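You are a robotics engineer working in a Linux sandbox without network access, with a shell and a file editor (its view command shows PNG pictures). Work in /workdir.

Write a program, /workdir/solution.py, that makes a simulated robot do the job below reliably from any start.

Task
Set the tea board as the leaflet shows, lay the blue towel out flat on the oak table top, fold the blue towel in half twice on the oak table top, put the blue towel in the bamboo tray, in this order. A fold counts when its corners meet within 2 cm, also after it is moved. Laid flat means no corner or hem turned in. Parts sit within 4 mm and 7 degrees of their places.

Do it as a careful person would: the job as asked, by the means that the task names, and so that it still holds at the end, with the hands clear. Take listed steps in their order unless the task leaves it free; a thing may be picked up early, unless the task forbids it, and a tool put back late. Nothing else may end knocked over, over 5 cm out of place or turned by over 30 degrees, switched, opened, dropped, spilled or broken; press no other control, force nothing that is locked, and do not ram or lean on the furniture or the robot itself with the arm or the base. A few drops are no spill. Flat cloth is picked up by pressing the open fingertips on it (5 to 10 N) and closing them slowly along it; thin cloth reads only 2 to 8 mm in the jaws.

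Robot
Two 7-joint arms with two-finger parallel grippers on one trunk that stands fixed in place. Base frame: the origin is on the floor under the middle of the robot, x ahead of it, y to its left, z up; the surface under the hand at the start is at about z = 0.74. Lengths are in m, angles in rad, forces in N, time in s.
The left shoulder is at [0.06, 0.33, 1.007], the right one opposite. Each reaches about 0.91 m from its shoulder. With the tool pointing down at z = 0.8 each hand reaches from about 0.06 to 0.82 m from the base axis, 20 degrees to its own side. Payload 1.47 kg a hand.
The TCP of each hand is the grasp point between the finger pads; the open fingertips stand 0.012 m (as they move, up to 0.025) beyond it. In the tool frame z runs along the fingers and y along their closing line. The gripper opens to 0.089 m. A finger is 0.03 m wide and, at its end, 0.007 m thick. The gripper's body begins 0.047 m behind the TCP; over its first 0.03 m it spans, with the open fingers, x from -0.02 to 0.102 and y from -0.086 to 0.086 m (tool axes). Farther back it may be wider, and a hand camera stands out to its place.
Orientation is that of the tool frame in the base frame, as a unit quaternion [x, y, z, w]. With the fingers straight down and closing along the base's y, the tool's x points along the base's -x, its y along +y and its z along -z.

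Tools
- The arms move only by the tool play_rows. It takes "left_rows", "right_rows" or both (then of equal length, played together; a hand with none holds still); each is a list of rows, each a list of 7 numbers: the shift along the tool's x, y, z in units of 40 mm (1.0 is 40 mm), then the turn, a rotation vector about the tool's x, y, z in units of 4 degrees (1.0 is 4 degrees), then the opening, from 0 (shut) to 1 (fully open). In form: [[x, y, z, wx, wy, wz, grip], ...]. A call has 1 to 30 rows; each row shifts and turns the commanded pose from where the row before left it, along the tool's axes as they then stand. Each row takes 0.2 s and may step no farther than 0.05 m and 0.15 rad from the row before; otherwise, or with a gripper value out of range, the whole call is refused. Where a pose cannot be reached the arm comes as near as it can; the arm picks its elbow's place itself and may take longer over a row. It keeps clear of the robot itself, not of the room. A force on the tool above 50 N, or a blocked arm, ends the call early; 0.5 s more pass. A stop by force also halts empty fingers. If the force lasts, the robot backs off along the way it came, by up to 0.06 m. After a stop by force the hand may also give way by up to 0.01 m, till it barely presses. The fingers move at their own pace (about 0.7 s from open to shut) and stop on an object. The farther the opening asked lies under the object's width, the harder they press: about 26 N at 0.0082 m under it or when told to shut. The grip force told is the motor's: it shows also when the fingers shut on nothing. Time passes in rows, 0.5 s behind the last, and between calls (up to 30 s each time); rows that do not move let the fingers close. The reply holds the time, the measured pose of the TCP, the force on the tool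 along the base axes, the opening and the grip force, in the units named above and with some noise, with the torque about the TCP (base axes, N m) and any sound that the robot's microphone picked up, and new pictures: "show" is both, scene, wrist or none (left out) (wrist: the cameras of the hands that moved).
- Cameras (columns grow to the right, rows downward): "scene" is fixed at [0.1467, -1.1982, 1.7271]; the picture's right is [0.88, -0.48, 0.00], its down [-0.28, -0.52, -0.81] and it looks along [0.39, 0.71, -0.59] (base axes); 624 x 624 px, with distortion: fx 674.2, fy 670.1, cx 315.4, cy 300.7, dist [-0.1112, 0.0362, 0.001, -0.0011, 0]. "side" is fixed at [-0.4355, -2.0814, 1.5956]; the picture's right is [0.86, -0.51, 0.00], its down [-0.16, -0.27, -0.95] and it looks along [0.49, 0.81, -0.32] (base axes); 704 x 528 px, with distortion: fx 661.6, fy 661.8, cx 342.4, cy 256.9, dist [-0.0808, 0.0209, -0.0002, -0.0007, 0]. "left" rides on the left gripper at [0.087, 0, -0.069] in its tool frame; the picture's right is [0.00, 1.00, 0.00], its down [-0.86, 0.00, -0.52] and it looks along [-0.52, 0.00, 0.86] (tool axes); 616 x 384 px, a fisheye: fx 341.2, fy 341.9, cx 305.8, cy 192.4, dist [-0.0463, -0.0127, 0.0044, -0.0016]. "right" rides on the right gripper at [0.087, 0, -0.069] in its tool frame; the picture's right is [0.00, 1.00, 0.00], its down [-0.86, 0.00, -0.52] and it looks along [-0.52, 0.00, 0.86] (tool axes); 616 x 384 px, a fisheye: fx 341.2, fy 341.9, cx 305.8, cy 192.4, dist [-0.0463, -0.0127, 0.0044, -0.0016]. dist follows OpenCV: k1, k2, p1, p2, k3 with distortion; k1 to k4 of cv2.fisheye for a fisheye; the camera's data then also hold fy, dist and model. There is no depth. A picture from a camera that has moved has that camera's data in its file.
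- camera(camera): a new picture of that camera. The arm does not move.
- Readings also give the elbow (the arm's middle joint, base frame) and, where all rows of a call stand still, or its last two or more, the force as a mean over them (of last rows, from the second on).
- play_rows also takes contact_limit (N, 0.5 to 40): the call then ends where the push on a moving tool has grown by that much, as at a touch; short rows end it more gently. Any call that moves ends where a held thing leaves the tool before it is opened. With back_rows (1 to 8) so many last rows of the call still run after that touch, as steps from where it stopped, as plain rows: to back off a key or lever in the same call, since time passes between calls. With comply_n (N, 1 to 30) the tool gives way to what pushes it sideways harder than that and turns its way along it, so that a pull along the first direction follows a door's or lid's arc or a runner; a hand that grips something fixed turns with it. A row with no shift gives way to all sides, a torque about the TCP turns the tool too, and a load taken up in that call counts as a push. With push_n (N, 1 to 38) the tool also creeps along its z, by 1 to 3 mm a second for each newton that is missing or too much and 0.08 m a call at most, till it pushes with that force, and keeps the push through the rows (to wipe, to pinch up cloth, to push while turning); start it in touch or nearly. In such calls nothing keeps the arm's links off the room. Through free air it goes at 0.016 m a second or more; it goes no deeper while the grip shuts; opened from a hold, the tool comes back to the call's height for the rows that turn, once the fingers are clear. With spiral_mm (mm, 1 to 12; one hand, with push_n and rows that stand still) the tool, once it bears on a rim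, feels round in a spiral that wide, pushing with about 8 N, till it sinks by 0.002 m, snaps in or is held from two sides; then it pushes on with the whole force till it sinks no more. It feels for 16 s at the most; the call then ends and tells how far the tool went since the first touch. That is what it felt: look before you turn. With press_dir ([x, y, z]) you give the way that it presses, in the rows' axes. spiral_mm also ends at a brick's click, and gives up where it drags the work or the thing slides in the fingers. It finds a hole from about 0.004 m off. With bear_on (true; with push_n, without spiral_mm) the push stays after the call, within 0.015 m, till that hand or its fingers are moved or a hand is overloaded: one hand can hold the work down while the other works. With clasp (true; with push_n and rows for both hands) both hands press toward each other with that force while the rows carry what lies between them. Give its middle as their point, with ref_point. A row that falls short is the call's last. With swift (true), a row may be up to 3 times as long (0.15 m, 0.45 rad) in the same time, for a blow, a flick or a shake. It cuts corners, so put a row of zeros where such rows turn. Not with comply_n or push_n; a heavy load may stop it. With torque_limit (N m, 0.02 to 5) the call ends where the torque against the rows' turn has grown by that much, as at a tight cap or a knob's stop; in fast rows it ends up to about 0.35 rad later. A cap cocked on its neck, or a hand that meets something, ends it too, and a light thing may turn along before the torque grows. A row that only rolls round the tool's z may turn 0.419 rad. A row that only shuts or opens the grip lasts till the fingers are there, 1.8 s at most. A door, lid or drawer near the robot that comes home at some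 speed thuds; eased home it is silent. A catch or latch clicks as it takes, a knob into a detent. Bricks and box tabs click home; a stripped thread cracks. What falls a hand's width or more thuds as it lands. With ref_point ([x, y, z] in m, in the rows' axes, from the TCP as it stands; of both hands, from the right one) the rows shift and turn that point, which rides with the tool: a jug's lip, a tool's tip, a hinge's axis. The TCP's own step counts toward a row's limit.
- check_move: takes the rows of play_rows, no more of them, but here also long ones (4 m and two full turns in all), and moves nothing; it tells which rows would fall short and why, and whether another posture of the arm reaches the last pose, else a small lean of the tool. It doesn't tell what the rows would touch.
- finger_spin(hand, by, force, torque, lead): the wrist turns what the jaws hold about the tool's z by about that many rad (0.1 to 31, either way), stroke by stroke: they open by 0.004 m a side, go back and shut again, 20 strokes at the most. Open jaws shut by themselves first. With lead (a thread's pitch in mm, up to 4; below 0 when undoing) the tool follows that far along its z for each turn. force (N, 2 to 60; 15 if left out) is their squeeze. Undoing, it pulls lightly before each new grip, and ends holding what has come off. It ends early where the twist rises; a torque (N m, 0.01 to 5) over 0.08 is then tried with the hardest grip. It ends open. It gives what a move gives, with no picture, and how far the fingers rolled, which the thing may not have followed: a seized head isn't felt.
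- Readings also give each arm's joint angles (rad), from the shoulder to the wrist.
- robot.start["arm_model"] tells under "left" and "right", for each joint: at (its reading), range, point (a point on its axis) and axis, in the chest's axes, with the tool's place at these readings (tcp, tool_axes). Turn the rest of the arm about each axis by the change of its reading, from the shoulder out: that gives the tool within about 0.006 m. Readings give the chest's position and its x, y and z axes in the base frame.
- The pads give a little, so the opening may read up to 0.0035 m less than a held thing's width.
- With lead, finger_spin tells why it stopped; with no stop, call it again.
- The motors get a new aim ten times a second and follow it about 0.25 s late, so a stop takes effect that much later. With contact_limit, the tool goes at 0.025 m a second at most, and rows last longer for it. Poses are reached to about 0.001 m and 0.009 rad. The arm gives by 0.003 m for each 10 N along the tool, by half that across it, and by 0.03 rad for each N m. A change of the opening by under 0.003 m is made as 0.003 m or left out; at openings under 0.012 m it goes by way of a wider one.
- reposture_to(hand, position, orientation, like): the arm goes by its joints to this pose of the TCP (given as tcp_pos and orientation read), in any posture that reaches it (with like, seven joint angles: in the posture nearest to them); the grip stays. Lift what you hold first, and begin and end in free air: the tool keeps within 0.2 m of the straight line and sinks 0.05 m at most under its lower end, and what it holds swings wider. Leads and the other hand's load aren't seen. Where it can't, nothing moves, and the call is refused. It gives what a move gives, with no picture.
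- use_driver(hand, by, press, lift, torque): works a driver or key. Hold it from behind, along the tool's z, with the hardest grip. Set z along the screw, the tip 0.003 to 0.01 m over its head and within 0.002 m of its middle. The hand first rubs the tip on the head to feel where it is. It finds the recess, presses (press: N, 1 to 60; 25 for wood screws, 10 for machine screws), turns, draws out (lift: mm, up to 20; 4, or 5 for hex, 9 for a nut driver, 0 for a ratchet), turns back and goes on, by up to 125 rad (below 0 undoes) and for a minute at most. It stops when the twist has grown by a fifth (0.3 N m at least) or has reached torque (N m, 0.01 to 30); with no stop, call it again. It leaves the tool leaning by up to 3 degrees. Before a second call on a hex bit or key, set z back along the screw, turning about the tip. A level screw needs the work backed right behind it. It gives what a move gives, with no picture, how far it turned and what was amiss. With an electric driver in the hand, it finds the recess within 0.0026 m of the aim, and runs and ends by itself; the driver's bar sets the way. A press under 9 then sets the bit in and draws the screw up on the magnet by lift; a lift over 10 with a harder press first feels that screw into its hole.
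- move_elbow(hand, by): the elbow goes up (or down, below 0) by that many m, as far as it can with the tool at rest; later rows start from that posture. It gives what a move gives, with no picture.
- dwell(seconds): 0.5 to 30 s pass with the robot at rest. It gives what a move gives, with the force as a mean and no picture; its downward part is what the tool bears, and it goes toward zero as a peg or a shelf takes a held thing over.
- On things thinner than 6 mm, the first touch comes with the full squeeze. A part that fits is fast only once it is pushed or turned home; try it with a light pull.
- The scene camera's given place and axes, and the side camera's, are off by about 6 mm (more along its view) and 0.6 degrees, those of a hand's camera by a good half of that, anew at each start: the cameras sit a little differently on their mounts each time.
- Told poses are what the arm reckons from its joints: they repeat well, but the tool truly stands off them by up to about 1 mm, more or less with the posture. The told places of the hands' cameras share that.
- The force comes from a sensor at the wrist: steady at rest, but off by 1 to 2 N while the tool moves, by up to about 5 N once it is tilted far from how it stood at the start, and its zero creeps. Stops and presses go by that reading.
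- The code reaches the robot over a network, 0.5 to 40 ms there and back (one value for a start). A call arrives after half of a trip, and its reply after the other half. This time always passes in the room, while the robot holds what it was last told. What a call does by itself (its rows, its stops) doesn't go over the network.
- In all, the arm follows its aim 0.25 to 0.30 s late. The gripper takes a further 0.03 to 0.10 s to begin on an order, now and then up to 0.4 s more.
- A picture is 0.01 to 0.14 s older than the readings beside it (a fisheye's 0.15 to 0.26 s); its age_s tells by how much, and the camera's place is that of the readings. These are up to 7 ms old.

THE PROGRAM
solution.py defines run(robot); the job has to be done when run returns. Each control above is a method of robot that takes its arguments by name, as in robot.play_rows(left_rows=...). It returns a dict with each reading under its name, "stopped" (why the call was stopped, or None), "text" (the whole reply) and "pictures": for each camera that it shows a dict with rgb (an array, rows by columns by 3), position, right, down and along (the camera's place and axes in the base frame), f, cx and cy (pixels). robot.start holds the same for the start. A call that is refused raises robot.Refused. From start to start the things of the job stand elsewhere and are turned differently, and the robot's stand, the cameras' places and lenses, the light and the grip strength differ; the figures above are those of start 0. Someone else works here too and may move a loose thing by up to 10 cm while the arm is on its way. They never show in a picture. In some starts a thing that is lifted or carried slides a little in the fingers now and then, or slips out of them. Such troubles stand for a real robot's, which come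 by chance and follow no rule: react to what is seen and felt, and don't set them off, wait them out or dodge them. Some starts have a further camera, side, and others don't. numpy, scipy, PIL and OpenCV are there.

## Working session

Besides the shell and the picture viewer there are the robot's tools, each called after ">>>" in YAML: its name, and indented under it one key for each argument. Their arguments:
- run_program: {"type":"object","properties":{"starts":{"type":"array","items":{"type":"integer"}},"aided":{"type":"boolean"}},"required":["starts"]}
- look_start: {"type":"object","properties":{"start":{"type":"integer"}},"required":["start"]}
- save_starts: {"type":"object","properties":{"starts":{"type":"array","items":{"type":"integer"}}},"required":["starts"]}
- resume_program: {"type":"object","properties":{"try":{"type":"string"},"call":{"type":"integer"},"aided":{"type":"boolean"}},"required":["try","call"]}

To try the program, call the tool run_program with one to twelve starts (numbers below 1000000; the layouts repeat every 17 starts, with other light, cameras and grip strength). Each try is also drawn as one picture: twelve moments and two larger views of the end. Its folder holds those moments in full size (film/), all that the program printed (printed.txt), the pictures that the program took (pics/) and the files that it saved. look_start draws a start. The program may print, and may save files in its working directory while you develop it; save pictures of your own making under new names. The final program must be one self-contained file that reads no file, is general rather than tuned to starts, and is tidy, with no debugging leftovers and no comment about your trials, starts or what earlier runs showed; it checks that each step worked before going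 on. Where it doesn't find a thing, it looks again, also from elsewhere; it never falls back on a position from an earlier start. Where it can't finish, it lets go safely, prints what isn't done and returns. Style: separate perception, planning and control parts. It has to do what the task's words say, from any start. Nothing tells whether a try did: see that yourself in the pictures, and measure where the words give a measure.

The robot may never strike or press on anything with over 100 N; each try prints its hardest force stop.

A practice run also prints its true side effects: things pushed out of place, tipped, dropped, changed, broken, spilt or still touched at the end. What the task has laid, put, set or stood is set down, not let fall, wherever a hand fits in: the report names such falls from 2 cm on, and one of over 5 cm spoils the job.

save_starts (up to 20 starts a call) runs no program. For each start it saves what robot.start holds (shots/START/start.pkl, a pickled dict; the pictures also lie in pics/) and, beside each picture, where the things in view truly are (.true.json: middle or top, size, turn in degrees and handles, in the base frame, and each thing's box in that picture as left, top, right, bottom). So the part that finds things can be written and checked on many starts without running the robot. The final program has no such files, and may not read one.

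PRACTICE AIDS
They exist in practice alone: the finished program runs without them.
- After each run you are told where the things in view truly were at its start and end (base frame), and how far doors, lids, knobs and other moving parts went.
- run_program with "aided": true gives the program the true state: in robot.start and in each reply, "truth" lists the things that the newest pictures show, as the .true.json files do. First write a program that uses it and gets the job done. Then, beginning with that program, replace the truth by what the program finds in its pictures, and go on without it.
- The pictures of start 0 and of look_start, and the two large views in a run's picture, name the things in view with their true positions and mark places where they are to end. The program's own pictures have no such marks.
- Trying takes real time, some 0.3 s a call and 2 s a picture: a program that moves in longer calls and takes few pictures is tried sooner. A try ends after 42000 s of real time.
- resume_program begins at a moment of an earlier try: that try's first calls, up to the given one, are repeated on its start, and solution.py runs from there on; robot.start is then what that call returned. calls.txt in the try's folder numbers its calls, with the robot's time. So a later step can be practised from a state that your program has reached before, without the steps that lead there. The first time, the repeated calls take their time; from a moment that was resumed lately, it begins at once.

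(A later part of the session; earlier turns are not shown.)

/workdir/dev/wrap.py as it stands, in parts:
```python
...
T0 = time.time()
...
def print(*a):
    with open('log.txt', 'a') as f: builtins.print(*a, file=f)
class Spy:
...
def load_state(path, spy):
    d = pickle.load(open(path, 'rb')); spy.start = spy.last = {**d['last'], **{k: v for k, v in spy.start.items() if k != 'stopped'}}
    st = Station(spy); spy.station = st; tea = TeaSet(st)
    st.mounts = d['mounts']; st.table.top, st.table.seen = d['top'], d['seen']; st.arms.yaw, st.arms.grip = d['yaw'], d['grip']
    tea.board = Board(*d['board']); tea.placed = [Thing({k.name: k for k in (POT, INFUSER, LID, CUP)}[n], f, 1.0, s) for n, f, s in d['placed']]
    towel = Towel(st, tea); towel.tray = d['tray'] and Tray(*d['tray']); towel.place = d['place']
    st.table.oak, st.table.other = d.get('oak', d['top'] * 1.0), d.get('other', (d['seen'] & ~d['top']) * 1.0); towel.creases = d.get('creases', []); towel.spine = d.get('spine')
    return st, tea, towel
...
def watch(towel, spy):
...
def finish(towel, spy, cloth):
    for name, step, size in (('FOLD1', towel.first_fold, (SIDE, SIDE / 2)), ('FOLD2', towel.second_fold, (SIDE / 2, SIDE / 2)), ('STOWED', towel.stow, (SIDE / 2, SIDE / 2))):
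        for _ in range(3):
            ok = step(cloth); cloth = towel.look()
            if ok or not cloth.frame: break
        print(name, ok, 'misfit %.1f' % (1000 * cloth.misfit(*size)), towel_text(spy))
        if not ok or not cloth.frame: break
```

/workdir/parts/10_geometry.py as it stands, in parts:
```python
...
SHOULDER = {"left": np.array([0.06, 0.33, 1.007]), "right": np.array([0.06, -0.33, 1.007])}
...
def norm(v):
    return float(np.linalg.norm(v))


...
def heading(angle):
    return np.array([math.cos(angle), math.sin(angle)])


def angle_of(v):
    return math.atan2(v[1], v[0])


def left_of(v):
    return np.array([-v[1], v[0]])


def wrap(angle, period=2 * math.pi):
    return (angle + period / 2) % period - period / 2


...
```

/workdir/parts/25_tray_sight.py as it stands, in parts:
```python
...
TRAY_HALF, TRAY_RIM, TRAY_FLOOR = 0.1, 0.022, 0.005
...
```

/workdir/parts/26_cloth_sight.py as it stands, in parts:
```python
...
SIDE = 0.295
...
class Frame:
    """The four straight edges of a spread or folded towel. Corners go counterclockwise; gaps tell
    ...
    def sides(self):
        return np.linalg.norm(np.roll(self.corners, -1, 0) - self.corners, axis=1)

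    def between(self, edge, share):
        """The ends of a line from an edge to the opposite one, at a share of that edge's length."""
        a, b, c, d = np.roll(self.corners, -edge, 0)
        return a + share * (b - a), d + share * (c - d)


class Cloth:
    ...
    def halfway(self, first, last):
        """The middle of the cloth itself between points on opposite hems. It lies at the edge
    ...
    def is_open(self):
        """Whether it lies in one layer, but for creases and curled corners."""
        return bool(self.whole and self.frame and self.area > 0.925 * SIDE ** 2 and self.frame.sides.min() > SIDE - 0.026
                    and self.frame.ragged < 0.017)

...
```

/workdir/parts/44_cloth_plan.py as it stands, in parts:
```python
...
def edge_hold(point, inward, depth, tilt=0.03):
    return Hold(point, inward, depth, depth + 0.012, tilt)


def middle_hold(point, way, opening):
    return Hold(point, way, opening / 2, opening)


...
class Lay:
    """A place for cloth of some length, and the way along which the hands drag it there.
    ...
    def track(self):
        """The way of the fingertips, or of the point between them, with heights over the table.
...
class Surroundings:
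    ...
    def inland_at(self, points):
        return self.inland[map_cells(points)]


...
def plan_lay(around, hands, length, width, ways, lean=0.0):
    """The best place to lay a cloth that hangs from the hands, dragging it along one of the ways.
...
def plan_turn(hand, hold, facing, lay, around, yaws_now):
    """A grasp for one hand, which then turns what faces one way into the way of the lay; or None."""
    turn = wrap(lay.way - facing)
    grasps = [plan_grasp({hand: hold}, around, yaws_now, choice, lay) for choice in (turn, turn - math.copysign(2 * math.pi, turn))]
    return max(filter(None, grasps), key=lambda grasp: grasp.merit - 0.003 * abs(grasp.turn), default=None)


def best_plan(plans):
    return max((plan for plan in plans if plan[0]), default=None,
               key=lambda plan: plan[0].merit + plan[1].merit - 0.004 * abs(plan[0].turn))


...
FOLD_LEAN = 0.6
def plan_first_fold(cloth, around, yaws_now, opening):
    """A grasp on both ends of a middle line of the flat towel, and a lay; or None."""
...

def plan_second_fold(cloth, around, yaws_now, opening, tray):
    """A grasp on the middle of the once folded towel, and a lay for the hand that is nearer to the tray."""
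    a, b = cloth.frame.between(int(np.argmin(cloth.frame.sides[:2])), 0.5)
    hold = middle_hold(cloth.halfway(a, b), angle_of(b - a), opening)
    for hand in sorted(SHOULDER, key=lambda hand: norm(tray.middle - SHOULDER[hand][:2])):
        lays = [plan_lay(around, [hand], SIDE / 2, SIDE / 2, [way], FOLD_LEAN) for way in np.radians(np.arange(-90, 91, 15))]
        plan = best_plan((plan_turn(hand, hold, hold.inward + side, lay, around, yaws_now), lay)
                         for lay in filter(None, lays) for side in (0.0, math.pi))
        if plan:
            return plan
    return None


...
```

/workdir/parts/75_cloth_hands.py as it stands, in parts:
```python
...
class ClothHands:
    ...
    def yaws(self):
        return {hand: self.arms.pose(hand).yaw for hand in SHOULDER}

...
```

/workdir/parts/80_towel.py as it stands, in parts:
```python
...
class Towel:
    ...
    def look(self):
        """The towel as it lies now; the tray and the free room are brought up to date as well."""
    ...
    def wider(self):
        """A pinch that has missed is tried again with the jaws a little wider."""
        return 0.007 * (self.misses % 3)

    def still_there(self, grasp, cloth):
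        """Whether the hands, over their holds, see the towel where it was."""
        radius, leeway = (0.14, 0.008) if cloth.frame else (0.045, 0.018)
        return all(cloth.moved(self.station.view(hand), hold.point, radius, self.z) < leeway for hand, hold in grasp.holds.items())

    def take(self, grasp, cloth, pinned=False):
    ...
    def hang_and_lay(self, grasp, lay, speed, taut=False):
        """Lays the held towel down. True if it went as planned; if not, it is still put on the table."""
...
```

```bash
cd /workdir; cat parts/50_control.py parts/60_station.py dev/wrap.py dev/exp10.py dev/exp11.py build.sh
```

```text
# ---------------------------------------------------------------- control

class Arms:
    """Turns poses into rows, and keeps the newest readings."""

    ROW_TIME = 0.2
    ROW_TURN = 0.145

    def __init__(self, robot):
        self.robot = robot
        self.reading = robot.start
        self.yaw = {"left": 0.0, "right": 0.0}
        self.grip = {hand: min(1.0, self.opening(hand) / MAX_OPENING) for hand in self.yaw}

    def pose(self, hand):
        axes = Rotation.from_quat(self.reading[hand + "_orientation"]).as_matrix()
        return Pose.from_axes(self.reading[hand + "_tcp_pos"], axes, self.yaw[hand])

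    def opening(self, hand):
        return self.reading[hand + "_opening"]

    def force(self, hand):
        return np.array(self.reading[hand + "_force"])

    def move(self, paths, speed=0.22, openings=None, rest=0, **options):
        """Takes the hands through their waypoints together; True if nothing stopped them."""
        tracks = {hand: [self.pose(hand)] for hand in paths}
        for goals in zip(*paths.values()):
            legs = [(tracks[hand][-1], goal) for hand, goal in zip(paths, goals)]
            count = max(self._rows_needed(a, b, speed) for a, b in legs)
            for hand, (a, b) in zip(paths, legs):
                tracks[hand] += [a.toward(b, (i + 1) / count) for i in range(count)]
        for hand, width in (openings or {}).items():
            self.grip[hand] = float(np.clip(width / MAX_OPENING, 0, 1))
        tracks = {hand: track + track[-1:] * rest for hand, track in tracks.items()}
        grips = {hand: [self.grip[hand]] * (len(track) - 1) for hand, track in tracks.items()}
        return self.play(tracks, grips, **options)

    def go(self, hand, *waypoints, opening=None, **options):
        openings = None if opening is None else {hand: opening}
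        return self.move({hand: waypoints}, openings=openings, **options)

    def jaws(self, openings, rows=1, before=0, after=0, shift=np.zeros(3), **options):
        """Changes the openings evenly over some rows, while the hands rest or move by shift."""
        tracks, grips = {}, {}
        for hand, width in openings.items():
            first, last = self.grip[hand], float(np.clip(width / MAX_OPENING, 0, 1))
            shares = np.clip(np.arange(-before, rows + after + 1) / rows, 0, 1)
            grips[hand] = [float(np.clip(first + share * (last - first), 0, 1)) for share in shares[1:]]
            tracks[hand] = [self.pose(hand).shifted(share * shift) for share in shares]
            self.grip[hand] = last
        return self.play(tracks, grips, **options)

    def play(self, tracks, grips, **options):
        """Plays tracks of poses. Where an arm falls short, it tries again with its elbow raised."""
        done, total, setbacks = 0, len(next(iter(grips.values()))), 0
        while done < total:
            end = min(done + 30, total)
            rows = {hand + "_rows": [self._row(a, b, grip) for a, b, grip in
                                     zip(track[done:end], track[done + 1:], grips[hand][done:])]
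                    for hand, track in tracks.items()}
            self.reading = self.robot.play_rows(**rows, **options)
            reached = {hand: self._follow(hand, track, done, end) for hand, track in tracks.items()}
            if self.reading["stopped"]:
                return False
            short = [hand for hand in tracks if hand + " hand out of reach" in self.reading["text"]]
            if short:
                setbacks += 1
                if setbacks > 2:
                    return False
                for hand in short:
                    self.raise_elbow(hand, 0.0)
                end = min(min(reached.values()), total - 1)
                if not self._rejoin({hand: track[end] for hand, track in tracks.items()}):
                    return False
            done = end
        return True

    def raise_elbow(self, hand, leeway=0.13):
        """Turning the hand makes the elbow drift sideways and down; this brings it back."""
        pose = self.pose(hand)
        wrist = pose.p - 0.247 * pose.axes[:, 2] - SHOULDER[hand]
        elbow = np.array(self.reading[hand + "_elbow"]) - SHOULDER[hand]
        if abs(elbow[:2] @ left_of(unit(wrist[:2]))) > leeway:
            self.reading = self.robot.move_elbow(hand=hand, by=0.25)

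    def wound_up(self, hand):
        return max(abs(angle) for angle in self.reading[hand + "_joint angles"][0:5:2]) > 2.2

    def reposture(self, hand, pose):
        """Goes to a pose in free air by the joints, into an easy posture."""
        try:
            self.reading = self.robot.reposture_to(
                hand=hand, position=pose.p.tolist(), orientation=Rotation.from_matrix(pose.axes).as_quat().tolist(),
                like=easy_posture(hand, pose))
        except self.robot.Refused:
            return False
        self.yaw[hand] = pose.yaw
        return True

    def _follow(self, hand, track, first, last):
        """The index of the pose that the hand has come to; it also tells the yaw's whole turns."""
        here = self.pose(hand)
        index = min(range(last, first - 1, -1),
                    key=lambda i: norm(track[i].p - here.p) + 0.1 * abs(wrap(track[i].yaw - here.yaw)))
        self.yaw[hand] = track[index].yaw
        return index

    def _rejoin(self, poses):
        rows = {}
        for hand, goal in poses.items():
            steps = [self.pose(hand).toward(goal, t) for t in np.linspace(0, 1, 5)]
            rows[hand + "_rows"] = [self._row(a, b, self.grip[hand]) for a, b in zip(steps, steps[1:])]
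        self.reading = self.robot.play_rows(**rows)
        return not self.reading["stopped"] and "out of reach" not in self.reading["text"]

    def _rows_needed(self, a, b, speed):
        turn = abs(b.yaw - a.yaw) + norm(b.lean - a.lean)
        return max(1, math.ceil(norm(b.p - a.p) / (speed * self.ROW_TIME) - 0.02), math.ceil(turn / self.ROW_TURN))

    @staticmethod
    def _row(a, b, grip):
        shift = a.axes.T @ (b.p - a.p) / 0.04
        turn = Rotation.from_matrix(a.axes.T @ b.axes).as_rotvec() / math.radians(4)
        return [float(v) for v in (*shift, *turn, grip)]


# ---------------------------------------------------------------- the robot at its table

class Unfinished(Exception):
    """A step that could not be done."""


class Station:
    """The arms, their cameras and what is known of the table."""

    TRAVEL = 0.2            # height over the table at which an empty hand is above everything

    def __init__(self, robot):
        self.robot = robot
        self.arms = Arms(robot)
        self.mounts = {"left": np.zeros(6), "right": np.zeros(6)}
        self.z = 0.74
        self.table = TableMap()

    def view(self, hand):
        picture = self.robot.camera(camera=hand)["pictures"][hand]
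        return View(picture, self.arms.pose(hand), self.arms.opening(hand), self.mounts[hand])

    def travel(self, poses, openings=None, rest=0, ceiling=None):
        """Moves empty hands to poses, by way of a height that clears the things on the table."""
        level = self.z + (ceiling or self.TRAVEL)
        for _ in range(2):
            starts = {hand: self.arms.pose(hand) for hand in poses}
            far = any(norm((pose.p - starts[hand].p)[:2]) > 0.02 or abs(pose.yaw - starts[hand].yaw) > 0.2
                      for hand, pose in poses.items())
            stops = [stop for stop in (starts, poses) if far and min(pose.p[2] for pose in stop.values()) < level - 0.005]
            ways = {hand: [stop[hand].at_height(max(level, stop[hand].p[2])) for stop in stops] + [pose]
                    for hand, pose in poses.items()}
            if self.arms.move(ways, speed=0.24, openings=openings, rest=rest):
                for hand in poses:
                    self.arms.raise_elbow(hand)
                return True
            for hand in poses:
                self.unwind(hand)
        return False

    def unwind(self, hand):
        """Draws an empty hand back into free air and gives its arm an easy posture there."""
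        here, home = self.arms.pose(hand), self.home(hand)
        self.arms.go(hand, here.at_height(max(here.p[2], home.p[2])))
        self.arms.go(hand, replace(self.arms.pose(hand), p=(here.p + home.p) / 2).at_height(home.p[2]))
        self.arms.reposture(hand, home)

    def home(self, hand, aside=0.0):
        place = np.array([0.36, SHOULDER[hand][1] + math.copysign(aside, SHOULDER[hand][1]), self.z + 0.3])
        return Pose(place, allowed_yaw(hand, place, self.arms.pose(hand).yaw))

    def look_from(self, hand, pose, opening=None, ceiling=None):
        self.travel({hand: pose}, None if opening is None else {hand: opening}, rest=2, ceiling=ceiling)
        return self.view(hand)

import os, time, json, pickle, glob as _glob, traceback, builtins
T0 = time.time()
START = int(os.getcwd().split('start')[-1].split('_')[0]) if 'start' in os.getcwd() else -1
np.set_printoptions(suppress=True, precision=4, linewidth=200)
def print(*a):
    with open('log.txt', 'a') as f: builtins.print(*a, file=f)
class Spy:
    def __init__(s, robot):
        s.r = robot; s.start = robot.start; s.Refused = robot.Refused; s.n = 0; s.last = robot.start; s.truth = robot.start.get('truth'); s.station = None; s.cloth = False
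    def __getattr__(s, name):
        def call(**kw):
            s.n += 1
            r = getattr(s.r, name)(**kw)
            if r.get('truth'): s.truth = r['truth']
            who = [f.name for f in traceback.extract_stack()[:-1] if f.name not in ('call', 'play', 'move', 'go', '<module>', 'run', '<listcomp>')][-3:]
            if name == 'camera' and kw['camera'] in ('scene', 'side'):
                pass
            elif name == 'camera':
                f = sorted(_glob.glob('pics/*.png'))[-1]
                h = kw['camera']
                json.dump({'opening': s.last.get(h + '_opening'), 'tcp': s.last.get(h + '_tcp_pos'), 'quat': s.last.get(h + '_orientation'), 'truth': r.get('truth'), 'who': who, 'call': s.n,
                           'mount': list(s.station.mounts[h]) if s.station and h in s.station.mounts else None, 'z': s.station.z if s.station else 0.74}, open(f[:-4] + '.meta', 'w'))
                with open('trace.txt', 'a') as o: o.write('%d camera %s %s\n' % (s.n, f, '/'.join(who)))
            elif 'time' in r:
                s.last = r
                line = '%d t=%.1f real=%.0f %s %s' % (s.n, r['time'], time.time() - T0, '/'.join(who), (r['stopped'] or '')[:110])
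                for h in ('left', 'right'):
                    if h + '_rows' in kw or kw.get('hand') == h:
                        line += ' | %s %s F%s op%.4f ff%.0f q %s' % (h[0], r[h + '_tcp_pos'], r[h + '_force'], r[h + '_opening'], r[h + '_finger_force'], ' '.join('%.1f' % q for q in r[h + '_joint angles']))
                extra = [l for l in r['text'].split('\n') if not l.startswith(('left_', 'right_', 'chest', 'time', 'left joints', 'right joints', 'stopped'))]
                if extra and name != 'move_elbow': line += ' !! ' + ' '.join(extra)[:200]
                t = s.towel()
                if t and s.cloth: line += '\n        towel %s open %.2f top %.3f' % (t['own_corners'], t['lies_open'], t['top_z'])
                with open('trace.txt', 'a') as o: o.write(line + '\n')
            return r
        return call
    def towel(s):
        for t in s.truth or []:
            if 'towel' in t['name']: return t
def tea_errors(truth):
    get = lambda n: [t for t in truth if t['name'] == n]
    if not get('tea board'): return 'no board'
    b = get('tea board')[0]; B = Board(at(b['centre'][:2], 0.74), math.radians(b['yaw'])); out = []
    for n in ('clay teapot', 'tea infuser', 'teapot lid'):
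        for t in get(n): out.append('%s %.1f z%.3f t%s' % (n[-3:], 1000 * norm(np.array(t['centre'][:2]) - B.point(POT_SEAT)[:2]), t['foot_top_z'][0], t['tilt']) + (' yaw%d' % np.degrees(wrap(math.radians(t['yaw'] - b['yaw']))) if 'clay' in n else ''))
    for t in get('tea cup'): out.append('cup %.1f z%.3f t%s' % (1000 * min(norm(np.array(t['centre'][:2]) - B.point(s)[:2]) for s in CUP_SEATS), t['foot_top_z'][0], t['tilt']))
    return ' | '.join(out)
def save_state(towel, spy):
    st, tea = towel.station, towel.tea
    os.makedirs('state', exist_ok=True)
    pickle.dump({'mounts': st.mounts, 'top': st.table.top, 'seen': st.table.seen, 'oak': st.table.oak, 'other': st.table.other, 'creases': towel.creases, 'spine': getattr(towel, 'spine', None), 'yaw': dict(st.arms.yaw), 'grip': dict(st.arms.grip), 'board': (tea.board.middle, tea.board.yaw),
                 'placed': [(t.kind.name, t.foot, t.spout) for t in tea.placed], 'tray': towel.tray and (towel.tray.middle, towel.tray.yaw), 'place': towel.place,
                 'last': {k: v for k, v in spy.last.items() if k not in ('pictures', 'truth')}}, open('state/%d.pkl' % spy.n, 'wb'))
def load_state(path, spy):
    d = pickle.load(open(path, 'rb')); spy.start = spy.last = {**d['last'], **{k: v for k, v in spy.start.items() if k != 'stopped'}}
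    st = Station(spy); spy.station = st; tea = TeaSet(st)
    st.mounts = d['mounts']; st.table.top, st.table.seen = d['top'], d['seen']; st.arms.yaw, st.arms.grip = d['yaw'], d['grip']
    tea.board = Board(*d['board']); tea.placed = [Thing({k.name: k for k in (POT, INFUSER, LID, CUP)}[n], f, 1.0, s) for n, f, s in d['placed']]
    towel = Towel(st, tea); towel.tray = d['tray'] and Tray(*d['tray']); towel.place = d['place']
    st.table.oak, st.table.other = d.get('oak', d['top'] * 1.0), d.get('other', (d['seen'] & ~d['top']) * 1.0); towel.creases = d.get('creases', []); towel.spine = d.get('spine')
    return st, tea, towel
def towel_text(spy):
    t = spy.towel()
    if not t: return 'no truth'
    C = np.array(t['own_corners']); d = lambda i, j: 1000 * norm(C[i] - C[j])
    return 'open %.2f top %.3f  d01 %.0f d12 %.0f d23 %.0f d30 %.0f d02 %.0f d13 %.0f %s' % (t['lies_open'], t['top_z'], d(0, 1), d(1, 2), d(2, 3), d(3, 0), d(0, 2), d(1, 3), C.round(3).tolist())
def watch(towel, spy):
    look, take, H = towel.look, towel.take, towel.hands
    def looked():
        c = look(); save_state(towel, spy); F = c.frame
        print('LOOK call %d t %.0f real %.0f area %.2f whole %d open %d flat %d %s |' % (spy.n, spy.last['time'], time.time() - T0, c.area / SIDE ** 2, c.whole, c.is_open(), c.is_flat(),
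              'sides %s gaps %s rag %.0f' % (np.round(F.sides * 1000).astype(int), np.round(F.gaps * 1000).astype(int), F.ragged * 1000) if F else ''), towel_text(spy))
        return c
    def taken(grasp, cloth, **kw):
        ok = take(grasp, cloth, **kw)
        print('  TAKE', ok, 'turn %.2f merit %.3f' % (grasp.turn, grasp.merit), {h: (k.point.round(3).tolist(), round(math.degrees(k.inward)), round(float(grasp.yaws[h]), 2), towel.arms.opening(h)) for h, k in grasp.holds.items()})
        return ok
    def logged(obj, name, text):
        f = getattr(obj, name)
        def g(*a, **kw):
            r = f(*a, **kw); print('   ', name, r, text(*a)); return r
        setattr(obj, name, g)
    towel.look, towel.take = looked, taken
    logged(H, 'smooth', lambda g: '%s %s' % ({h: (k.point.round(3).tolist(), round(math.degrees(k.inward))) for h, k in g.holds.items()}, towel_text(spy)))
    logged(H, 'hang', lambda lay, *a: 'lay %s way %d merit %.3f %s' % (lay.middle.round(3), math.degrees(lay.way), lay.merit, towel_text(spy)))
    logged(H, 'lay_down', lambda *a: towel_text(spy))
    logged(H, 'pinch', lambda *a: '')
    logged(towel, 'still_there', lambda *a: '')
def finish(towel, spy, cloth):
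    for name, step, size in (('FOLD1', towel.first_fold, (SIDE, SIDE / 2)), ('FOLD2', towel.second_fold, (SIDE / 2, SIDE / 2)), ('STOWED', towel.stow, (SIDE / 2, SIDE / 2))):
        for _ in range(3):
            ok = step(cloth); cloth = towel.look()
            if ok or not cloth.frame: break
        print(name, ok, 'misfit %.1f' % (1000 * cloth.misfit(*size)), towel_text(spy))
        if not ok or not cloth.frame: break
def run(robot):
    spy = Spy(robot)
    st, tea, towel = load_state('/workdir/runs/014_start167/state/138.pkl', spy); spy.cloth = True; watch(towel, spy)
    towel.creases = [(np.array([0.315, -0.085]), 0.0), (np.array([0.315, 0.165]), 0.0)]
    try:
        finish(towel, spy, towel.spread())
    except Exception as e:
        print(traceback.format_exc()); builtins.print('FAILED', repr(e))
    print('real', time.time() - T0)
def run(robot):
    spy = Spy(robot); st = Station(spy); spy.station = st
    tea = TeaSet(st)
    try:
        if 'mock' in os.getcwd(): MOCK_TEA(tea)
        else: tea.run()
        print('RESULT', tea_errors(spy.truth), 'real', time.time() - T0)
        spy.cloth = True
        towel = Towel(st, tea); watch(towel, spy)
        towel.SPREADS = 10
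        k = START // 17
        towel.OPENINGS = [[0.06, 0.06, 0.045], [0.06, 0.074, 0.045], [0.07, 0.074, 0.055], [0.05, 0.06, 0.055]][k % 4]
        print('variant', towel.OPENINGS)
        finish(towel, spy, towel.spread())
    except Exception as e:
        print(traceback.format_exc()); builtins.print('FAILED', repr(e))
    print('real', time.time() - T0)
#!/bin/bash
# usage: build.sh dev/expN.py
cd /workdir && cat parts/*.py dev/wrap.py "$@" > solution.py && python3 -c "import ast;ast.parse(open('solution.py').read())" && wc -l solution.py
```

```bash
cd /workdir; ls runs | tail -8; cat dev/tr.py; cat runs/019_start167/log.txt | cut -c1-260; python3 dev/tr.py 019_start167 62 73
```

```text
014_start156
014_start167
014_start168
015_start167
016_start128
017_start167
018_start167
019_start167
import sys, re, numpy as np
run, a, b = sys.argv[1], int(sys.argv[2]), int(sys.argv[3])
L = open(f'/workdir/runs/{run}/trace.txt').read().split('\n'); last = None
for l, nx in zip(L, L[1:]):
    if not l[:1].isdigit() or not a <= int(l.split()[0]) <= b or ' camera ' in l or 'travel' in l: continue
    w = l.split(); s = '%s %-9s' % (w[0], w[3].split('/')[-1])
    for h, p, F, op in re.findall(r'\| (\w) (\[.*?\]) F(\[.*?\]) op([\d.]+)', l):
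        s += ' %s(%d %d %d) F%.0f op%.1f' % (h, *(np.array(eval(p)) * 1000 - [0, 0, 740]), eval(F)[2], float(op) * 1000)
    if nx.startswith('   '):
        C = np.array(eval(nx[nx.index('[['):nx.index(']]') + 2])) * 1000 - [0, 0, 740]
        t = ' '.join('(%d %d %d)' % tuple(np.round(c)) for c in C) + ' top%d' % round(float(nx.split()[-1]) * 1000 - 740)
        if t == last and 'stopped' not in l and '!!' not in l and 'jaws' not in l: continue
        s += ' | ' + t; last = t
    if 'stopped' in l: s += ' STOP ' + l[l.index('stopped'):][8:60]
    if '!!' in l: s += ' ' + l[l.index('!!'):][:140]
    print(s)
LOOK call 2 t 228 real 8 area 0.99 whole 1 open 1 flat 1 sides [291 294 295 294] gaps [6 5 2 7] rag 7 | open 0.97 top 0.754  d01 294 d12 284 d23 288 d30 288 d02 412 d13 404 [[0.581, 0.186, 0.748], [0.573, -0.108, 0.741], [0.289, -0.105, 0.741], [0.293, 0.183, 
    smooth None {'right': ([0.321, -0.091], 0)} open 0.98 top 0.754  d01 294 d12 292 d23 289 d30 286 d02 418 d13 403 [[0.58, 0.183, 0.749], [0.568, -0.111, 0.741], [0.276, -0.104, 0.741], [0.294, 0.184, 0.741]]
    smooth None {'left': ([0.325, 0.171], 0)} open 0.99 top 0.749  d01 295 d12 289 d23 294 d30 282 d02 418 d13 402 [[0.553, 0.203, 0.748], [0.564, -0.092, 0.741], [0.276, -0.11, 0.741], [0.272, 0.184, 0.741]]
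LOOK call 15 t 255 real 169 area 1.00 whole 1 open 1 flat 0 sides [296 292 294 297] gaps [10  1  4  2] rag 7 | open 0.99 top 0.749  d01 295 d12 289 d23 294 d30 282 d02 418 d13 402 [[0.553, 0.203, 0.748], [0.564, -0.092, 0.741], [0.276, -0.11, 0.741], [0.272, 0
    smooth None {'left': ([0.296, 0.154], -42)} open 1.00 top 0.749  d01 294 d12 290 d23 294 d30 283 d02 418 d13 403 [[0.533, 0.22, 0.748], [0.544, -0.074, 0.741], [0.255, -0.092, 0.741], [0.251, 0.202, 0.741]]
LOOK call 22 t 272 real 267 area 1.01 whole 1 open 1 flat 0 sides [296 292 294 298] gaps [9 1 4 1] rag 6 | open 1.00 top 0.749  d01 294 d12 290 d23 294 d30 283 d02 418 d13 403 [[0.533, 0.22, 0.748], [0.544, -0.074, 0.741], [0.255, -0.092, 0.741], [0.251, 0.202
    still_there True 
    pinch True 
  TAKE True turn -0.05 merit 0.029 {'right': ([0.255, -0.07], 0, -1.57, 0.0025), 'left': ([0.241, 0.176], 3, 4.77, 0.0025)}
    hang True lay [0.43  0.045] way 180 merit -0.023 open 0.11 top 1.048  d01 289 d12 260 d23 286 d30 281 d02 396 d13 392 [[0.639, 0.194, 0.767], [0.619, -0.094, 0.773], [0.65, -0.101, 1.031], [0.65, 0.184, 1.048]]
    lay_down True open 0.92 top 0.771  d01 294 d12 266 d23 282 d30 268 d02 401 d13 385 [[0.575, 0.198, 0.747], [0.572, -0.096, 0.741], [0.306, -0.099, 0.755], [0.309, 0.183, 0.771]]
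LOOK call 37 t 302 real 557 area 0.99 whole 1 open 1 flat 1 sides [296 289 292 292] gaps [5 4 4 1] rag 5 | open 0.98 top 0.757  d01 294 d12 283 d23 286 d30 284 d02 412 d13 399 [[0.575, 0.198, 0.748], [0.572, -0.096, 0.741], [0.289, -0.099, 0.741], [0.291, 0.18
    smooth None {'left': ([0.322, 0.181], 0)} open 0.99 top 0.752  d01 295 d12 282 d23 295 d30 293 d02 413 d13 411 [[0.57, 0.202, 0.748], [0.57, -0.093, 0.741], [0.288, -0.1, 0.741], [0.277, 0.195, 0.747]]
    smooth None {'right': ([0.322, -0.083], 1)} open 0.99 top 0.748  d01 294 d12 292 d23 294 d30 292 d02 418 d13 411 [[0.569, 0.2, 0.748], [0.569, -0.094, 0.741], [0.277, -0.099, 0.741], [0.277, 0.195, 0.747]]
LOOK call 49 t 329 real 707 area 1.01 whole 1 open 1 flat 1 sides [297 296 292 293] gaps [0 2 5 1] rag 4 | open 0.99 top 0.748  d01 294 d12 292 d23 294 d30 292 d02 418 d13 411 [[0.569, 0.2, 0.748], [0.569, -0.094, 0.741], [0.277, -0.099, 0.741], [0.277, 0.195,
    still_there True 
    pinch True 
  TAKE True turn -0.00 merit 0.030 {'right': ([0.423, -0.072], 1, -1.55, 0.0025), 'left': ([0.423, 0.172], 1, 4.72, 0.0032)}
    hang True lay [0.44  0.045] way 0 merit -0.018 open 0.10 top 0.912  d01 296 d12 5 d23 295 d30 18 d02 301 d13 290 [[0.298, 0.194, 0.769], [0.295, -0.102, 0.769], [0.294, -0.107, 0.77], [0.281, 0.188, 0.767]]
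    lay_down True open 0.47 top 0.776  d01 296 d12 7 d23 296 d30 10 d02 302 d13 290 [[0.373, 0.197, 0.741], [0.373, -0.099, 0.741], [0.37, -0.105, 0.741], [0.37, 0.191, 0.749]]
LOOK call 62 t 358 real 962 area 0.50 whole 1 open 0 flat 0 sides [302 155 291 137] gaps [6 5 5 1] rag 5 | open 0.49 top 0.763  d01 296 d12 7 d23 296 d30 11 d02 302 d13 290 [[0.373, 0.197, 0.741], [0.373, -0.099, 0.741], [0.369, -0.105, 0.741], [0.369, 0.191, 
FOLD1 True misfit 10.7 open 0.49 top 0.763  d01 296 d12 7 d23 296 d30 11 d02 302 d13 290 [[0.373, 0.197, 0.741], [0.373, -0.099, 0.741], [0.369, -0.105, 0.741], [0.369, 0.191, 0.749]]
    still_there True 
    pinch True 
  TAKE True turn -0.03 merit 0.029 {'left': ([0.438, 0.045], 92, 3.17, 0.0032)}
    hang True lay [0.4  0.13] way 90 merit -0.017 open 0.07 top 0.913  d01 5 d12 26 d23 21 d30 29 d02 24 d13 32 [[0.342, -0.027, 0.747], [0.346, -0.03, 0.747], [0.328, -0.026, 0.766], [0.335, -0.006, 0.765]]
    lay_down True open 0.25 top 0.778  d01 5 d12 24 d23 17 d30 34 d02 19 d13 39 [[0.338, 0.047, 0.744], [0.341, 0.043, 0.746], [0.326, 0.061, 0.741], [0.324, 0.078, 0.741]]
LOOK call 73 t 383 real 1184 area 0.28 whole 1 open 0 flat 0 sides [136 156 154 176] gaps [18  2  5  5] rag 14 | open 0.27 top 0.779  d01 5 d12 25 d23 15 d30 34 d02 20 d13 39 [[0.338, 0.047, 0.744], [0.341, 0.043, 0.746], [0.326, 0.063, 0.741], [0.324, 0.078, 
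FOLD2 True misfit 28.0 open 0.27 top 0.779  d01 5 d12 25 d23 15 d30 34 d02 20 d13 39 [[0.338, 0.047, 0.744], [0.341, 0.043, 0.746], [0.326, 0.063, 0.741], [0.324, 0.078, 0.741]]
    still_there False 
  TAKE False turn 0.10 merit 0.017 {'left': ([0.408, 0.21], -96, 3.04, 0.0573)}
LOOK call 77 t 392 real 1215 area 0.28 whole 1 open 0 flat 0 sides [138 156 153 175] gaps [18  3  4  5] rag 13 | open 0.27 top 0.779  d01 5 d12 25 d23 15 d30 34 d02 20 d13 39 [[0.338, 0.047, 0.744], [0.341, 0.043, 0.746], [0.326, 0.063, 0.741], [0.324, 0.078, 
    still_there False 
  TAKE False turn 0.10 merit 0.016 {'left': ([0.408, 0.21], -96, 3.04, 0.064)}
LOOK call 81 t 400 real 1249 area 0.28 whole 1 open 0 flat 0 sides [135 157 154 175] gaps [17  3  6  5] rag 14 | open 0.27 top 0.779  d01 5 d12 25 d23 15 d30 34 d02 20 d13 39 [[0.338, 0.047, 0.744], [0.341, 0.043, 0.746], [0.326, 0.063, 0.741], [0.324, 0.078, 
    still_there False 
  TAKE False turn 0.10 merit 0.015 {'left': ([0.408, 0.209], -96, 3.05, 0.0712)}
LOOK call 85 t 409 real 1278 area 0.28 whole 1 open 0 flat 0 sides [137 157 154 175] gaps [17  3  4  5] rag 13 | open 0.27 top 0.779  d01 5 d12 25 d23 15 d30 34 d02 20 d13 39 [[0.338, 0.047, 0.744], [0.341, 0.043, 0.746], [0.326, 0.063, 0.741], [0.324, 0.078, 
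STOWED False misfit 27.7 open 0.27 top 0.779  d01 5 d12 25 d23 15 d30 34 d02 20 d13 39 [[0.338, 0.047, 0.744], [0.341, 0.043, 0.746], [0.326, 0.063, 0.741], [0.324, 0.078, 0.741]]
real 1278.1925473213196
65 touch_down l(438 44 48) F-0 op60.5 | (373 197 1) (373 -99 1) (369 -105 1) (369 191 9) top23
67 jaws      l(440 44 26) F7 op3.2 | (376 176 1) (375 -82 2) (373 -79 2) (374 164 9) top35
68 carry     l(399 -18 168) F-0 op3.2 | (342 -27 7) (346 -30 7) (328 -26 26) (335 -6 25) top173
69 carry     l(401 190 35) F0 op3.2 | (338 47 4) (341 43 6) (326 61 1) (324 78 1) top38
70 jaws      l(401 190 35) F0 op30.0 | (338 47 4) (341 43 6) (326 62 1) (324 78 1) top39
71 let_go    l(400 225 105) F0 op30.0 | (338 47 4) (341 43 6) (326 63 1) (324 78 1) top39
```

```bash
cd /workdir; cat runs/017_start167/log.txt | cut -c1-260; python3 dev/tr.py 017_start167 0 60 | tail -50
```

```text
LOOK call 2 t 228 real 1091 area 0.0863 whole 1 flat 1 box 0.297 x 0.297 | open 0.97 top 0.754  d01 294 d12 284 d23 288 d30 288 d02 412 d13 404 [[0.581, 0.186, 0.748], [0.573, -0.108, 0.741], [0.289, -0.105, 0.741], [0.293, 0.183, 0.742]]
seen [[0.2892, -0.1042], [0.575, -0.1071], [0.5841, 0.1856], [0.2914, 0.1777]]
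pinched {'right': 0.0027, 'left': 0.0025} open 0.82 top 0.759  d01 296 d12 233 d23 295 d30 242 d02 380 d13 378 [[0.555, 0.187, 0.747], [0.548, -0.109, 0.741], [0.315, -0.108, 0.741], [0.313, 0.187, 0.743]]
hang open 0.10 top 0.904  d01 296 d12 13 d23 291 d30 15 d02 295 d13 292 [[0.371, 0.189, 0.775], [0.363, -0.107, 0.773], [0.372, -0.106, 0.764], [0.369, 0.185, 0.761]]
laid open 0.49 top 0.769  d01 295 d12 7 d23 297 d30 22 d02 297 d13 295 [[0.403, 0.193, 0.741], [0.395, -0.102, 0.745], [0.389, -0.104, 0.741], [0.381, 0.193, 0.741]]
released open 0.52 top 0.758  d01 296 d12 9 d23 296 d30 23 d02 298 d13 294 [[0.403, 0.193, 0.741], [0.394, -0.103, 0.745], [0.386, -0.105, 0.741], [0.38, 0.191, 0.741]]
LOOK call 40 t 290 real 1423 area 0.0448 whole 1 flat 0 box 0.158 x 0.303 | open 0.52 top 0.758  d01 296 d12 9 d23 296 d30 23 d02 298 d13 294 [[0.403, 0.193, 0.741], [0.394, -0.103, 0.745], [0.386, -0.105, 0.741], [0.38, 0.191, 0.741]]
pinched {'right': 0.004} open 0.43 top 0.775  d01 244 d12 15 d23 238 d30 22 d02 242 d13 241 [[0.403, 0.166, 0.741], [0.395, -0.078, 0.745], [0.381, -0.075, 0.741], [0.381, 0.163, 0.741]]
hang open 0.08 top 0.914  d01 12 d12 21 d23 11 d30 24 d02 18 d13 29 [[0.404, 0.112, 0.764], [0.4, 0.108, 0.753], [0.389, 0.121, 0.765], [0.39, 0.132, 0.766]]
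laid open 0.24 top 0.784  d01 6 d12 59 d23 47 d30 20 d02 56 d13 19 [[0.41, 0.097, 0.743], [0.408, 0.102, 0.741], [0.377, 0.052, 0.744], [0.39, 0.097, 0.741]]
released open 0.26 top 0.777  d01 6 d12 60 d23 48 d30 21 d02 57 d13 19 [[0.41, 0.098, 0.743], [0.407, 0.103, 0.741], [0.376, 0.052, 0.743], [0.389, 0.098, 0.741]]
LOOK call 77 t 355 real 1837 area 0.0223 whole 1 flat 0 box 0.160 x 0.158 | open 0.26 top 0.777  d01 6 d12 60 d23 48 d30 21 d02 57 d13 19 [[0.41, 0.098, 0.743], [0.407, 0.103, 0.741], [0.376, 0.052, 0.743], [0.389, 0.098, 0.741]]
real 1860.603300333023
28 centre_pinch l(438 156 44) F0 op60.0 r(432 -81 44) F0 op60.0 | (581 186 8) (573 -108 1) (289 -105 1) (293 183 2) top14
30 jaws      l(439 156 26) F8 op2.5 r(433 -79 26) F8 op2.7 | (555 187 7) (548 -109 1) (315 -108 1) (313 187 3) top19
33 carry     l(367 156 172) F0 op2.5 r(362 -81 173) F0 op2.7 | (371 189 35) (363 -107 33) (372 -106 24) (369 185 21) top164
35 carry     l(523 158 34) F-0 op2.5 r(517 -78 33) F0 op2.7 | (403 193 1) (395 -102 5) (389 -104 1) (381 193 1) top29
36 jaws      l(523 158 35) F-0 op24.5 r(517 -78 33) F0 op24.8 | (403 193 1) (394 -103 5) (386 -105 1) (380 191 1) top26
37 drag_lay  l(573 158 114) F-0 op24.5 r(567 -78 113) F-1 op24.8 | (403 193 1) (394 -103 5) (386 -105 1) (380 191 1) top18
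```

```bash
cd /workdir; ls runs/019_start167 runs/019_start167/state; head -3 runs/019_start167/calls.txt | cut -c1-150; sed -n '58,66p' runs/019_start167/calls.txt | cut -c1-150; tail -2 runs/019_start167/calls.txt | cut -c1-150; grep -n "^6[0-3] " runs/019_start167/trace.txt | cut -c1-120; cat parts/40_plan.py | sed -n 1,75p
```

```text
runs/019_start167:
calls.txt
film
film.png
log.txt
pics
printed.txt
solution.py
state
trace.txt

runs/019_start167/state:
15.pkl
2.pkl
22.pkl
37.pkl
49.pkl
62.pkl
73.pkl
77.pkl
81.pkl
85.pkl
1 2.6 s reposture_to
2 4.5 s reposture_to
3 7.0 s play_rows
58 86.7 s play_rows
59 88.4 s play_rows
60 89.4 s play_rows
61 93.0 s play_rows
62 93.0 s camera
63 94.3 s play_rows
64 96.0 s play_rows
65 97.0 s play_rows
66 98.0 s play_rows
222 408.7 s play_rows
223 408.8 s camera
110:60 t=354.0 real=948 first_fold/hang_and_lay/let_go  | l [0.5341, 0.1646, 0.8445] F[0.1, -0.2, -0.4] op0.0305 ff0 q 0
112:61 t=357.7 real=960 look/view_of/travel  | l [0.3609, 0.4498, 1.0202] F[-0.5, 0.1, -0.2] op0.0305 ff0 q -0.3 -0.5 -0
114:62 camera pics/242_right.png look/view_of/view
115:63 t=362.0 real=974 take/approach/travel  | l [0.4386, 0.0445, 0.8297] F[-0.7, -0.1, -0.1] op0.0605 ff0 q 0.3 0.2 0.

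# ---------------------------------------------------------------- planning: room for the hand

def body_points(thing):
    """Points on a part's outside."""
    kind, rim = thing.kind, spokes(20)
    if kind is POT:
        line = np.vstack([SPOUT_LINE + [0.004, 0.003], (HANDLE_LINE + [0.004, 0.003]) * [-1, 1]])
        levels = ((0.035, 0.012), (0.043, 0.025), (0.041, 0.042), (0.032, 0.064), (0.015, 0.064))
        extra = [at(line[:, :1] * heading(thing.spout), line[:, 1])]
    elif kind is LID:
        levels, extra = ((0.029, 0.009), (0.018, 0.015), (0.007, 0.032)), []
    else:
        levels = [(kind.radius, kind.height * share) for share in (0.4, 0.7, 1.0)] + [(0.012, kind.height)]
        extra = []
    return thing.foot + np.vstack([at(rim * radius, z) for radius, z in levels] + extra)


def board_points(board):
    local = plane_grid(-BOARD_SIZE / 2, BOARD_SIZE / 2 + 0.001, 0.01295).reshape(-1, 2)
    rings = [board.point(seat + spokes(20) * outer, RING_TOP) for seat, _, outer in RINGS]
    return np.vstack([board.point(local)] + rings)


def hand_boxes(opening):
    """The hand as boxes (low and high corner) in the tool's frame, for its side toward +y."""
    tip, half = finger_reach(opening), opening / 2
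    return np.array([[[-0.015, half, tip - 0.014], [0.015, half + 0.007, tip]],
                     [[-0.015, half, tip - 0.036], [0.015, half + 0.011, tip - 0.014]],
                     [[-0.018, half, -0.047], [0.018, half + 0.03, tip - 0.036]],
                     [[-0.02, 0.0, -0.08], [0.04, max(0.06, half + 0.042), -0.047]],
                     [[0.04, 0.0, -0.12], [0.112, 0.027, -0.047]],
                     [[-0.07, 0.0, -0.26], [0.06, 0.06, -0.08]]])


def hand_room(pose, opening, clutter):
    """The least distance between the hand and any of the points."""
    local = (clutter[np.linalg.norm(clutter[:, :2] - pose.p[:2], axis=1) < 0.22] - pose.p) @ pose.axes
    local[:, 1] = abs(local[:, 1])
    boxes = hand_boxes(opening)
    outside = np.maximum(boxes[:, 0] - local[:, None], local[:, None] - boxes[:, 1])
    gaps = np.linalg.norm(np.maximum(outside, 0), axis=-1) + np.minimum(outside.max(-1), 0)
    return float(gaps.min(initial=0.1))


def yaw_range(hand, place):
    """The yaws that the last joint allows with some to spare, over a place."""
    bearing = angle_of(place[:2] - SHOULDER[hand][:2])
    return (bearing - 6.0, bearing - 0.2) if hand == "right" else (bearing + 0.2, bearing + 6.0)


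def allowed_yaw(hand, place, wish):
    return float(np.clip(wish, *yaw_range(hand, place)))


def easy_posture(hand, pose):
    """Rough joint angles for a pose, with the elbow up and no joint near its end."""
    bearing, stretch = angle_of(pose.p[:2] - SHOULDER[hand][:2]), arm_stretch(hand, pose)
    mirror = 1 if hand == "right" else -1
    return [mirror * bearing, 3.6 * stretch - 1.5, 0.0, 3.6 - 3.7 * stretch, 0.0, 1.2,
            float(np.clip(mirror * (bearing - pose.yaw) - math.pi, -2.9, 2.9))]


def arm_stretch(hand, pose):
    """How far the wrist is from the shoulder; the arm is straight at about 0.65."""
    along = pose.axes[:, 2]
    flange = pose.p - 0.247 * along - SHOULDER[hand]
    return norm(flange - 0.076 * unit(flange - (flange @ along) * along))


def looking_at(target, distance, yaw, tilt=CAMERA_TILT):
    """The pose from which the camera has the target in its middle; with the full tilt, from above."""
    pose = Pose(np.zeros(3), yaw, -heading(yaw) * tilt)
    return replace(pose, p=target - pose.axes @ (distance * CAMERA_AXES[2] + CAMERA_IN_TOOL))
```

```bash
cd /workdir; python3 - <<'EOF'
import re
p='parts/44_cloth_plan.py'; s=open(p).read()
i=s.index('def plan_second_fold'); 
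s=s[:i]+'''def plan_second_fold(cloth, spine, around, yaws_now, opening, tray, inset):
    """A grasp across the middle of the once folded towel, near its open edge, and a lay for the
    hand that is nearer to the tray. The first fold is the edge that faces the way spine."""
    frame = cloth.frame
    edge = (frame.facing(spine) + 3) % 4
    a, b = frame.between(edge, inset / frame.sides[edge])
    hold = middle_hold(cloth.halfway(a, b), angle_of(b - a), opening)
    for hand in sorted(SHOULDER, key=lambda hand: norm(tray.middle - SHOULDER[hand][:2])):
        lays = [plan_lay(around, [hand], SIDE / 2, SIDE - 2 * inset, [way], FOLD_LEAN) for way in np.radians(np.arange(-90, 91, 15))]
        plan = best_plan((plan_turn(hand, hold, hold.inward + side, lay, around, yaws_now), lay)
                         for lay in filter(None, lays) for side in (0.0, math.pi))
        if plan:
            return plan
    return None


def plan_stow(cloth, way, around, yaws_now, depth, tray, tilt=0.09):
    """A grasp on the middle of the edge that faces a way, and a lay in the tray."""
    a, b = np.roll(cloth.frame.corners, -cloth.frame.facing(way), 0)[:2]
    hold = edge_hold((a + b) / 2, angle_of(left_of(b - a)), depth, tilt)
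    plans = []
    for hand, way in itertools.product(SHOULDER, tray.yaw + np.arange(4) * math.pi / 2):
        lay = Lay(tray.middle, way, SIDE / 2, 0.45, floor=TRAY_FLOOR + 0.003)
        wrist = tray.middle + 0.17 * heading(way)
        lay.merit = (min(0.0, around.inland_at(lay.track()[0]) - 0.03) + min(0.0, norm(wrist - SHOULDER[hand][:2]) - 0.27))
        if max(norm(place[:2] - SHOULDER[hand][:2]) for place in (wrist, lay.track()[0])) < 0.68:
            plans.append((plan_turn(hand, hold, hold.inward + math.pi, lay, around, yaws_now), lay))
    return best_plan(plans)
'''
open(p,'w').write(s)
p='parts/26_cloth_sight.py'; s=open(p).read()
s=s.replace('''    def between(self, edge, share):''','''    def facing(self, way):
        """The edge that faces a way best; an edge has the number of its first corner."""
        edges = np.roll(self.corners, -1, 0) - self.corners
        return int(np.argmax(edges @ left_of(heading(way)) / self.sides))

    def between(self, edge, share):''')
open(p,'w').write(s)
p='parts/80_towel.py'; s=open(p).read()
s=s.replace("radius, leeway = (0.14, 0.008) if cloth.frame else (0.045, 0.018)","radius, leeway = (0.14 if cloth.frame else 0.045), (0.008 if cloth.is_open() else 0.018)")
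i=s.index('    OPENINGS = ')
s=s[:i]+'''    OPENINGS = [0.06, 0.07, 0.045]
    PINNED = True
    INSET = 0.045
    EDGE = math.pi
    TILT = 0.09

    def first_fold(self, cloth):
        plan = plan_first_fold(cloth, self.around, self.hands.yaws(), self.OPENINGS[0] + self.wider())
        self.spine = plan and plan[1].way
        return plan and self.take(plan[0], cloth) and self.hang_and_lay(*plan, speed=0.11)

    def second_fold(self, cloth):
        plan = plan_second_fold(cloth, self.spine, self.around, self.hands.yaws(), self.OPENINGS[1] + self.wider(), self.tray, self.INSET)
        if plan and self.take(plan[0], cloth):
            self.spine = plan[1].way
            return self.hang_and_lay(*plan, speed=0.11)

    def stow(self, cloth):
        plan = plan_stow(cloth, self.spine + self.EDGE, self.around, self.hands.yaws(), self.OPENINGS[2] + self.wider(), self.tray, self.TILT)
        return plan and self.take(plan[0], cloth, pinned=self.PINNED) and self.hang_and_lay(*plan, speed=0.11)
'''
open(p,'w').write(s)
p='dev/wrap.py'; s=open(p).read()
s=s.replace('''def finish(towel, spy, cloth):
    for name, step, size in (('FOLD1', towel.first_fold, (SIDE, SIDE / 2)), ('FOLD2', towel.second_fold, (SIDE / 2, SIDE / 2)), ('STOWED', towel.stow, (SIDE / 2, SIDE / 2))):''','''def finish(towel, spy, cloth, first=0, last=3):
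    for name, step, size in (('FOLD1', towel.first_fold, (SIDE, SIDE / 2)), ('FOLD2', towel.second_fold, (SIDE / 2, SIDE / 2)), ('STOWED', towel.stow, (SIDE / 2, SIDE / 2)))[first:last]:''')
open(p,'w').write(s)
EOF
cat > dev/exp12.py <<'EOF'
def run(robot):
    spy = Spy(robot)
    st, tea, towel = load_state('/workdir/runs/019_start167/state/62.pkl', spy); spy.cloth = True; watch(towel, spy)
    towel.spine = 0.0
    try:
        finish(towel, spy, towel.look(), 1)
    except Exception as e:
        print(traceback.format_exc()); builtins.print('FAILED', repr(e))
    print('real', time.time() - T0)
EOF
python3 - <<'EOF'
# check of Frame.facing / between conventions
import numpy as np, math
src=''.join(open(f'/workdir/parts/{n}').read() for n in sorted(__import__('os').listdir('/workdir/parts')))
g={}; exec(src,g)
F=g['Frame'](np.array([[0,0],[.147,0],[.147,.295],[0,.295]]),np.zeros(4),0)
e=F.facing(0.0); print(e, F.between((e+3)%4, .045/F.sides[(e+3)%4]))
EOF
./build.sh dev/exp12.py
```

```text
1 (array([0.045, 0.   ]), array([0.045, 0.295]))
2124 solution.py
```

>>> resume_program:
  try: "019_start167"
  call: 200
  aided: true

```text
start 167: the program ran to its end; ended at 413 s after 24 calls; force stops 0; side effects: none; picture: runs/020_start167/film.png
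truly, at the start (base frame, m): tea board middle [0.543, -0.286, 0.748], turned -97.0 degrees; clay teapot middle [0.347, -0.382, 0.772], turned -90.0 degrees; tea infuser middle [0.476, -0.091, 0.759], turned 125.0 degrees; teapot lid middle [0.388, -0.274, 0.756], turned -62.0 degrees; tea cup middle [0.343, -0.135, 0.76], turned 107.0 degrees; tea cup middle [0.357, -0.026, 0.76], turned 153.0 degrees; tea cup middle [0.3, -0.286, 0.76], turned -10.0 degrees; tea cup middle [0.381, -0.467, 0.76], turned 6.0 degrees; blue towel middle [0.49, 0.079, 0.757], its own corners [[0.514, 0.137, 0.749], [0.532, 0.014, 0.741], [0.373, 0.009, 0.741], [0.468, 0.205, 0.741]], 31% lying open; oak table top top [0.565, 0.01, 0.74], turned -90.0 degrees; cloth tray top [0.38, 0.36, 0.745], turned -90.0 degrees; bamboo tray middle [0.38, 0.36, 0.751], turned -90.0 degrees; tea set leaflet middle [0.762, -0.204, 0.873], turned -88.0 degrees
truly, at the end (base frame, m): tea board middle [0.543, -0.286, 0.748], turned -97.0 degrees; clay teapot middle [0.551, -0.219, 0.784], turned -97.0 degrees; tea infuser middle [0.552, -0.219, 0.799], turned 125.0 degrees; teapot lid middle [0.552, -0.219, 0.827], turned -62.0 degrees; tea cup middle [0.505, -0.304, 0.772], turned 107.0 degrees; tea cup middle [0.498, -0.371, 0.772], turned 153.0 degrees; tea cup middle [0.568, -0.377, 0.772], turned -17.0 degrees; tea cup middle [0.577, -0.312, 0.772], turned 6.0 degrees; blue towel middle [0.38, 0.344, 0.752], its own corners [[0.316, 0.271, 0.747], [0.312, 0.272, 0.749], [0.307, 0.277, 0.748], [0.318, 0.291, 0.746]], 25% lying open; oak table top top [0.565, 0.01, 0.74], turned -90.0 degrees; cloth tray top [0.38, 0.36, 0.745], turned -90.0 degrees; bamboo tray middle [0.38, 0.36, 0.751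], turned -90.0 degrees
```

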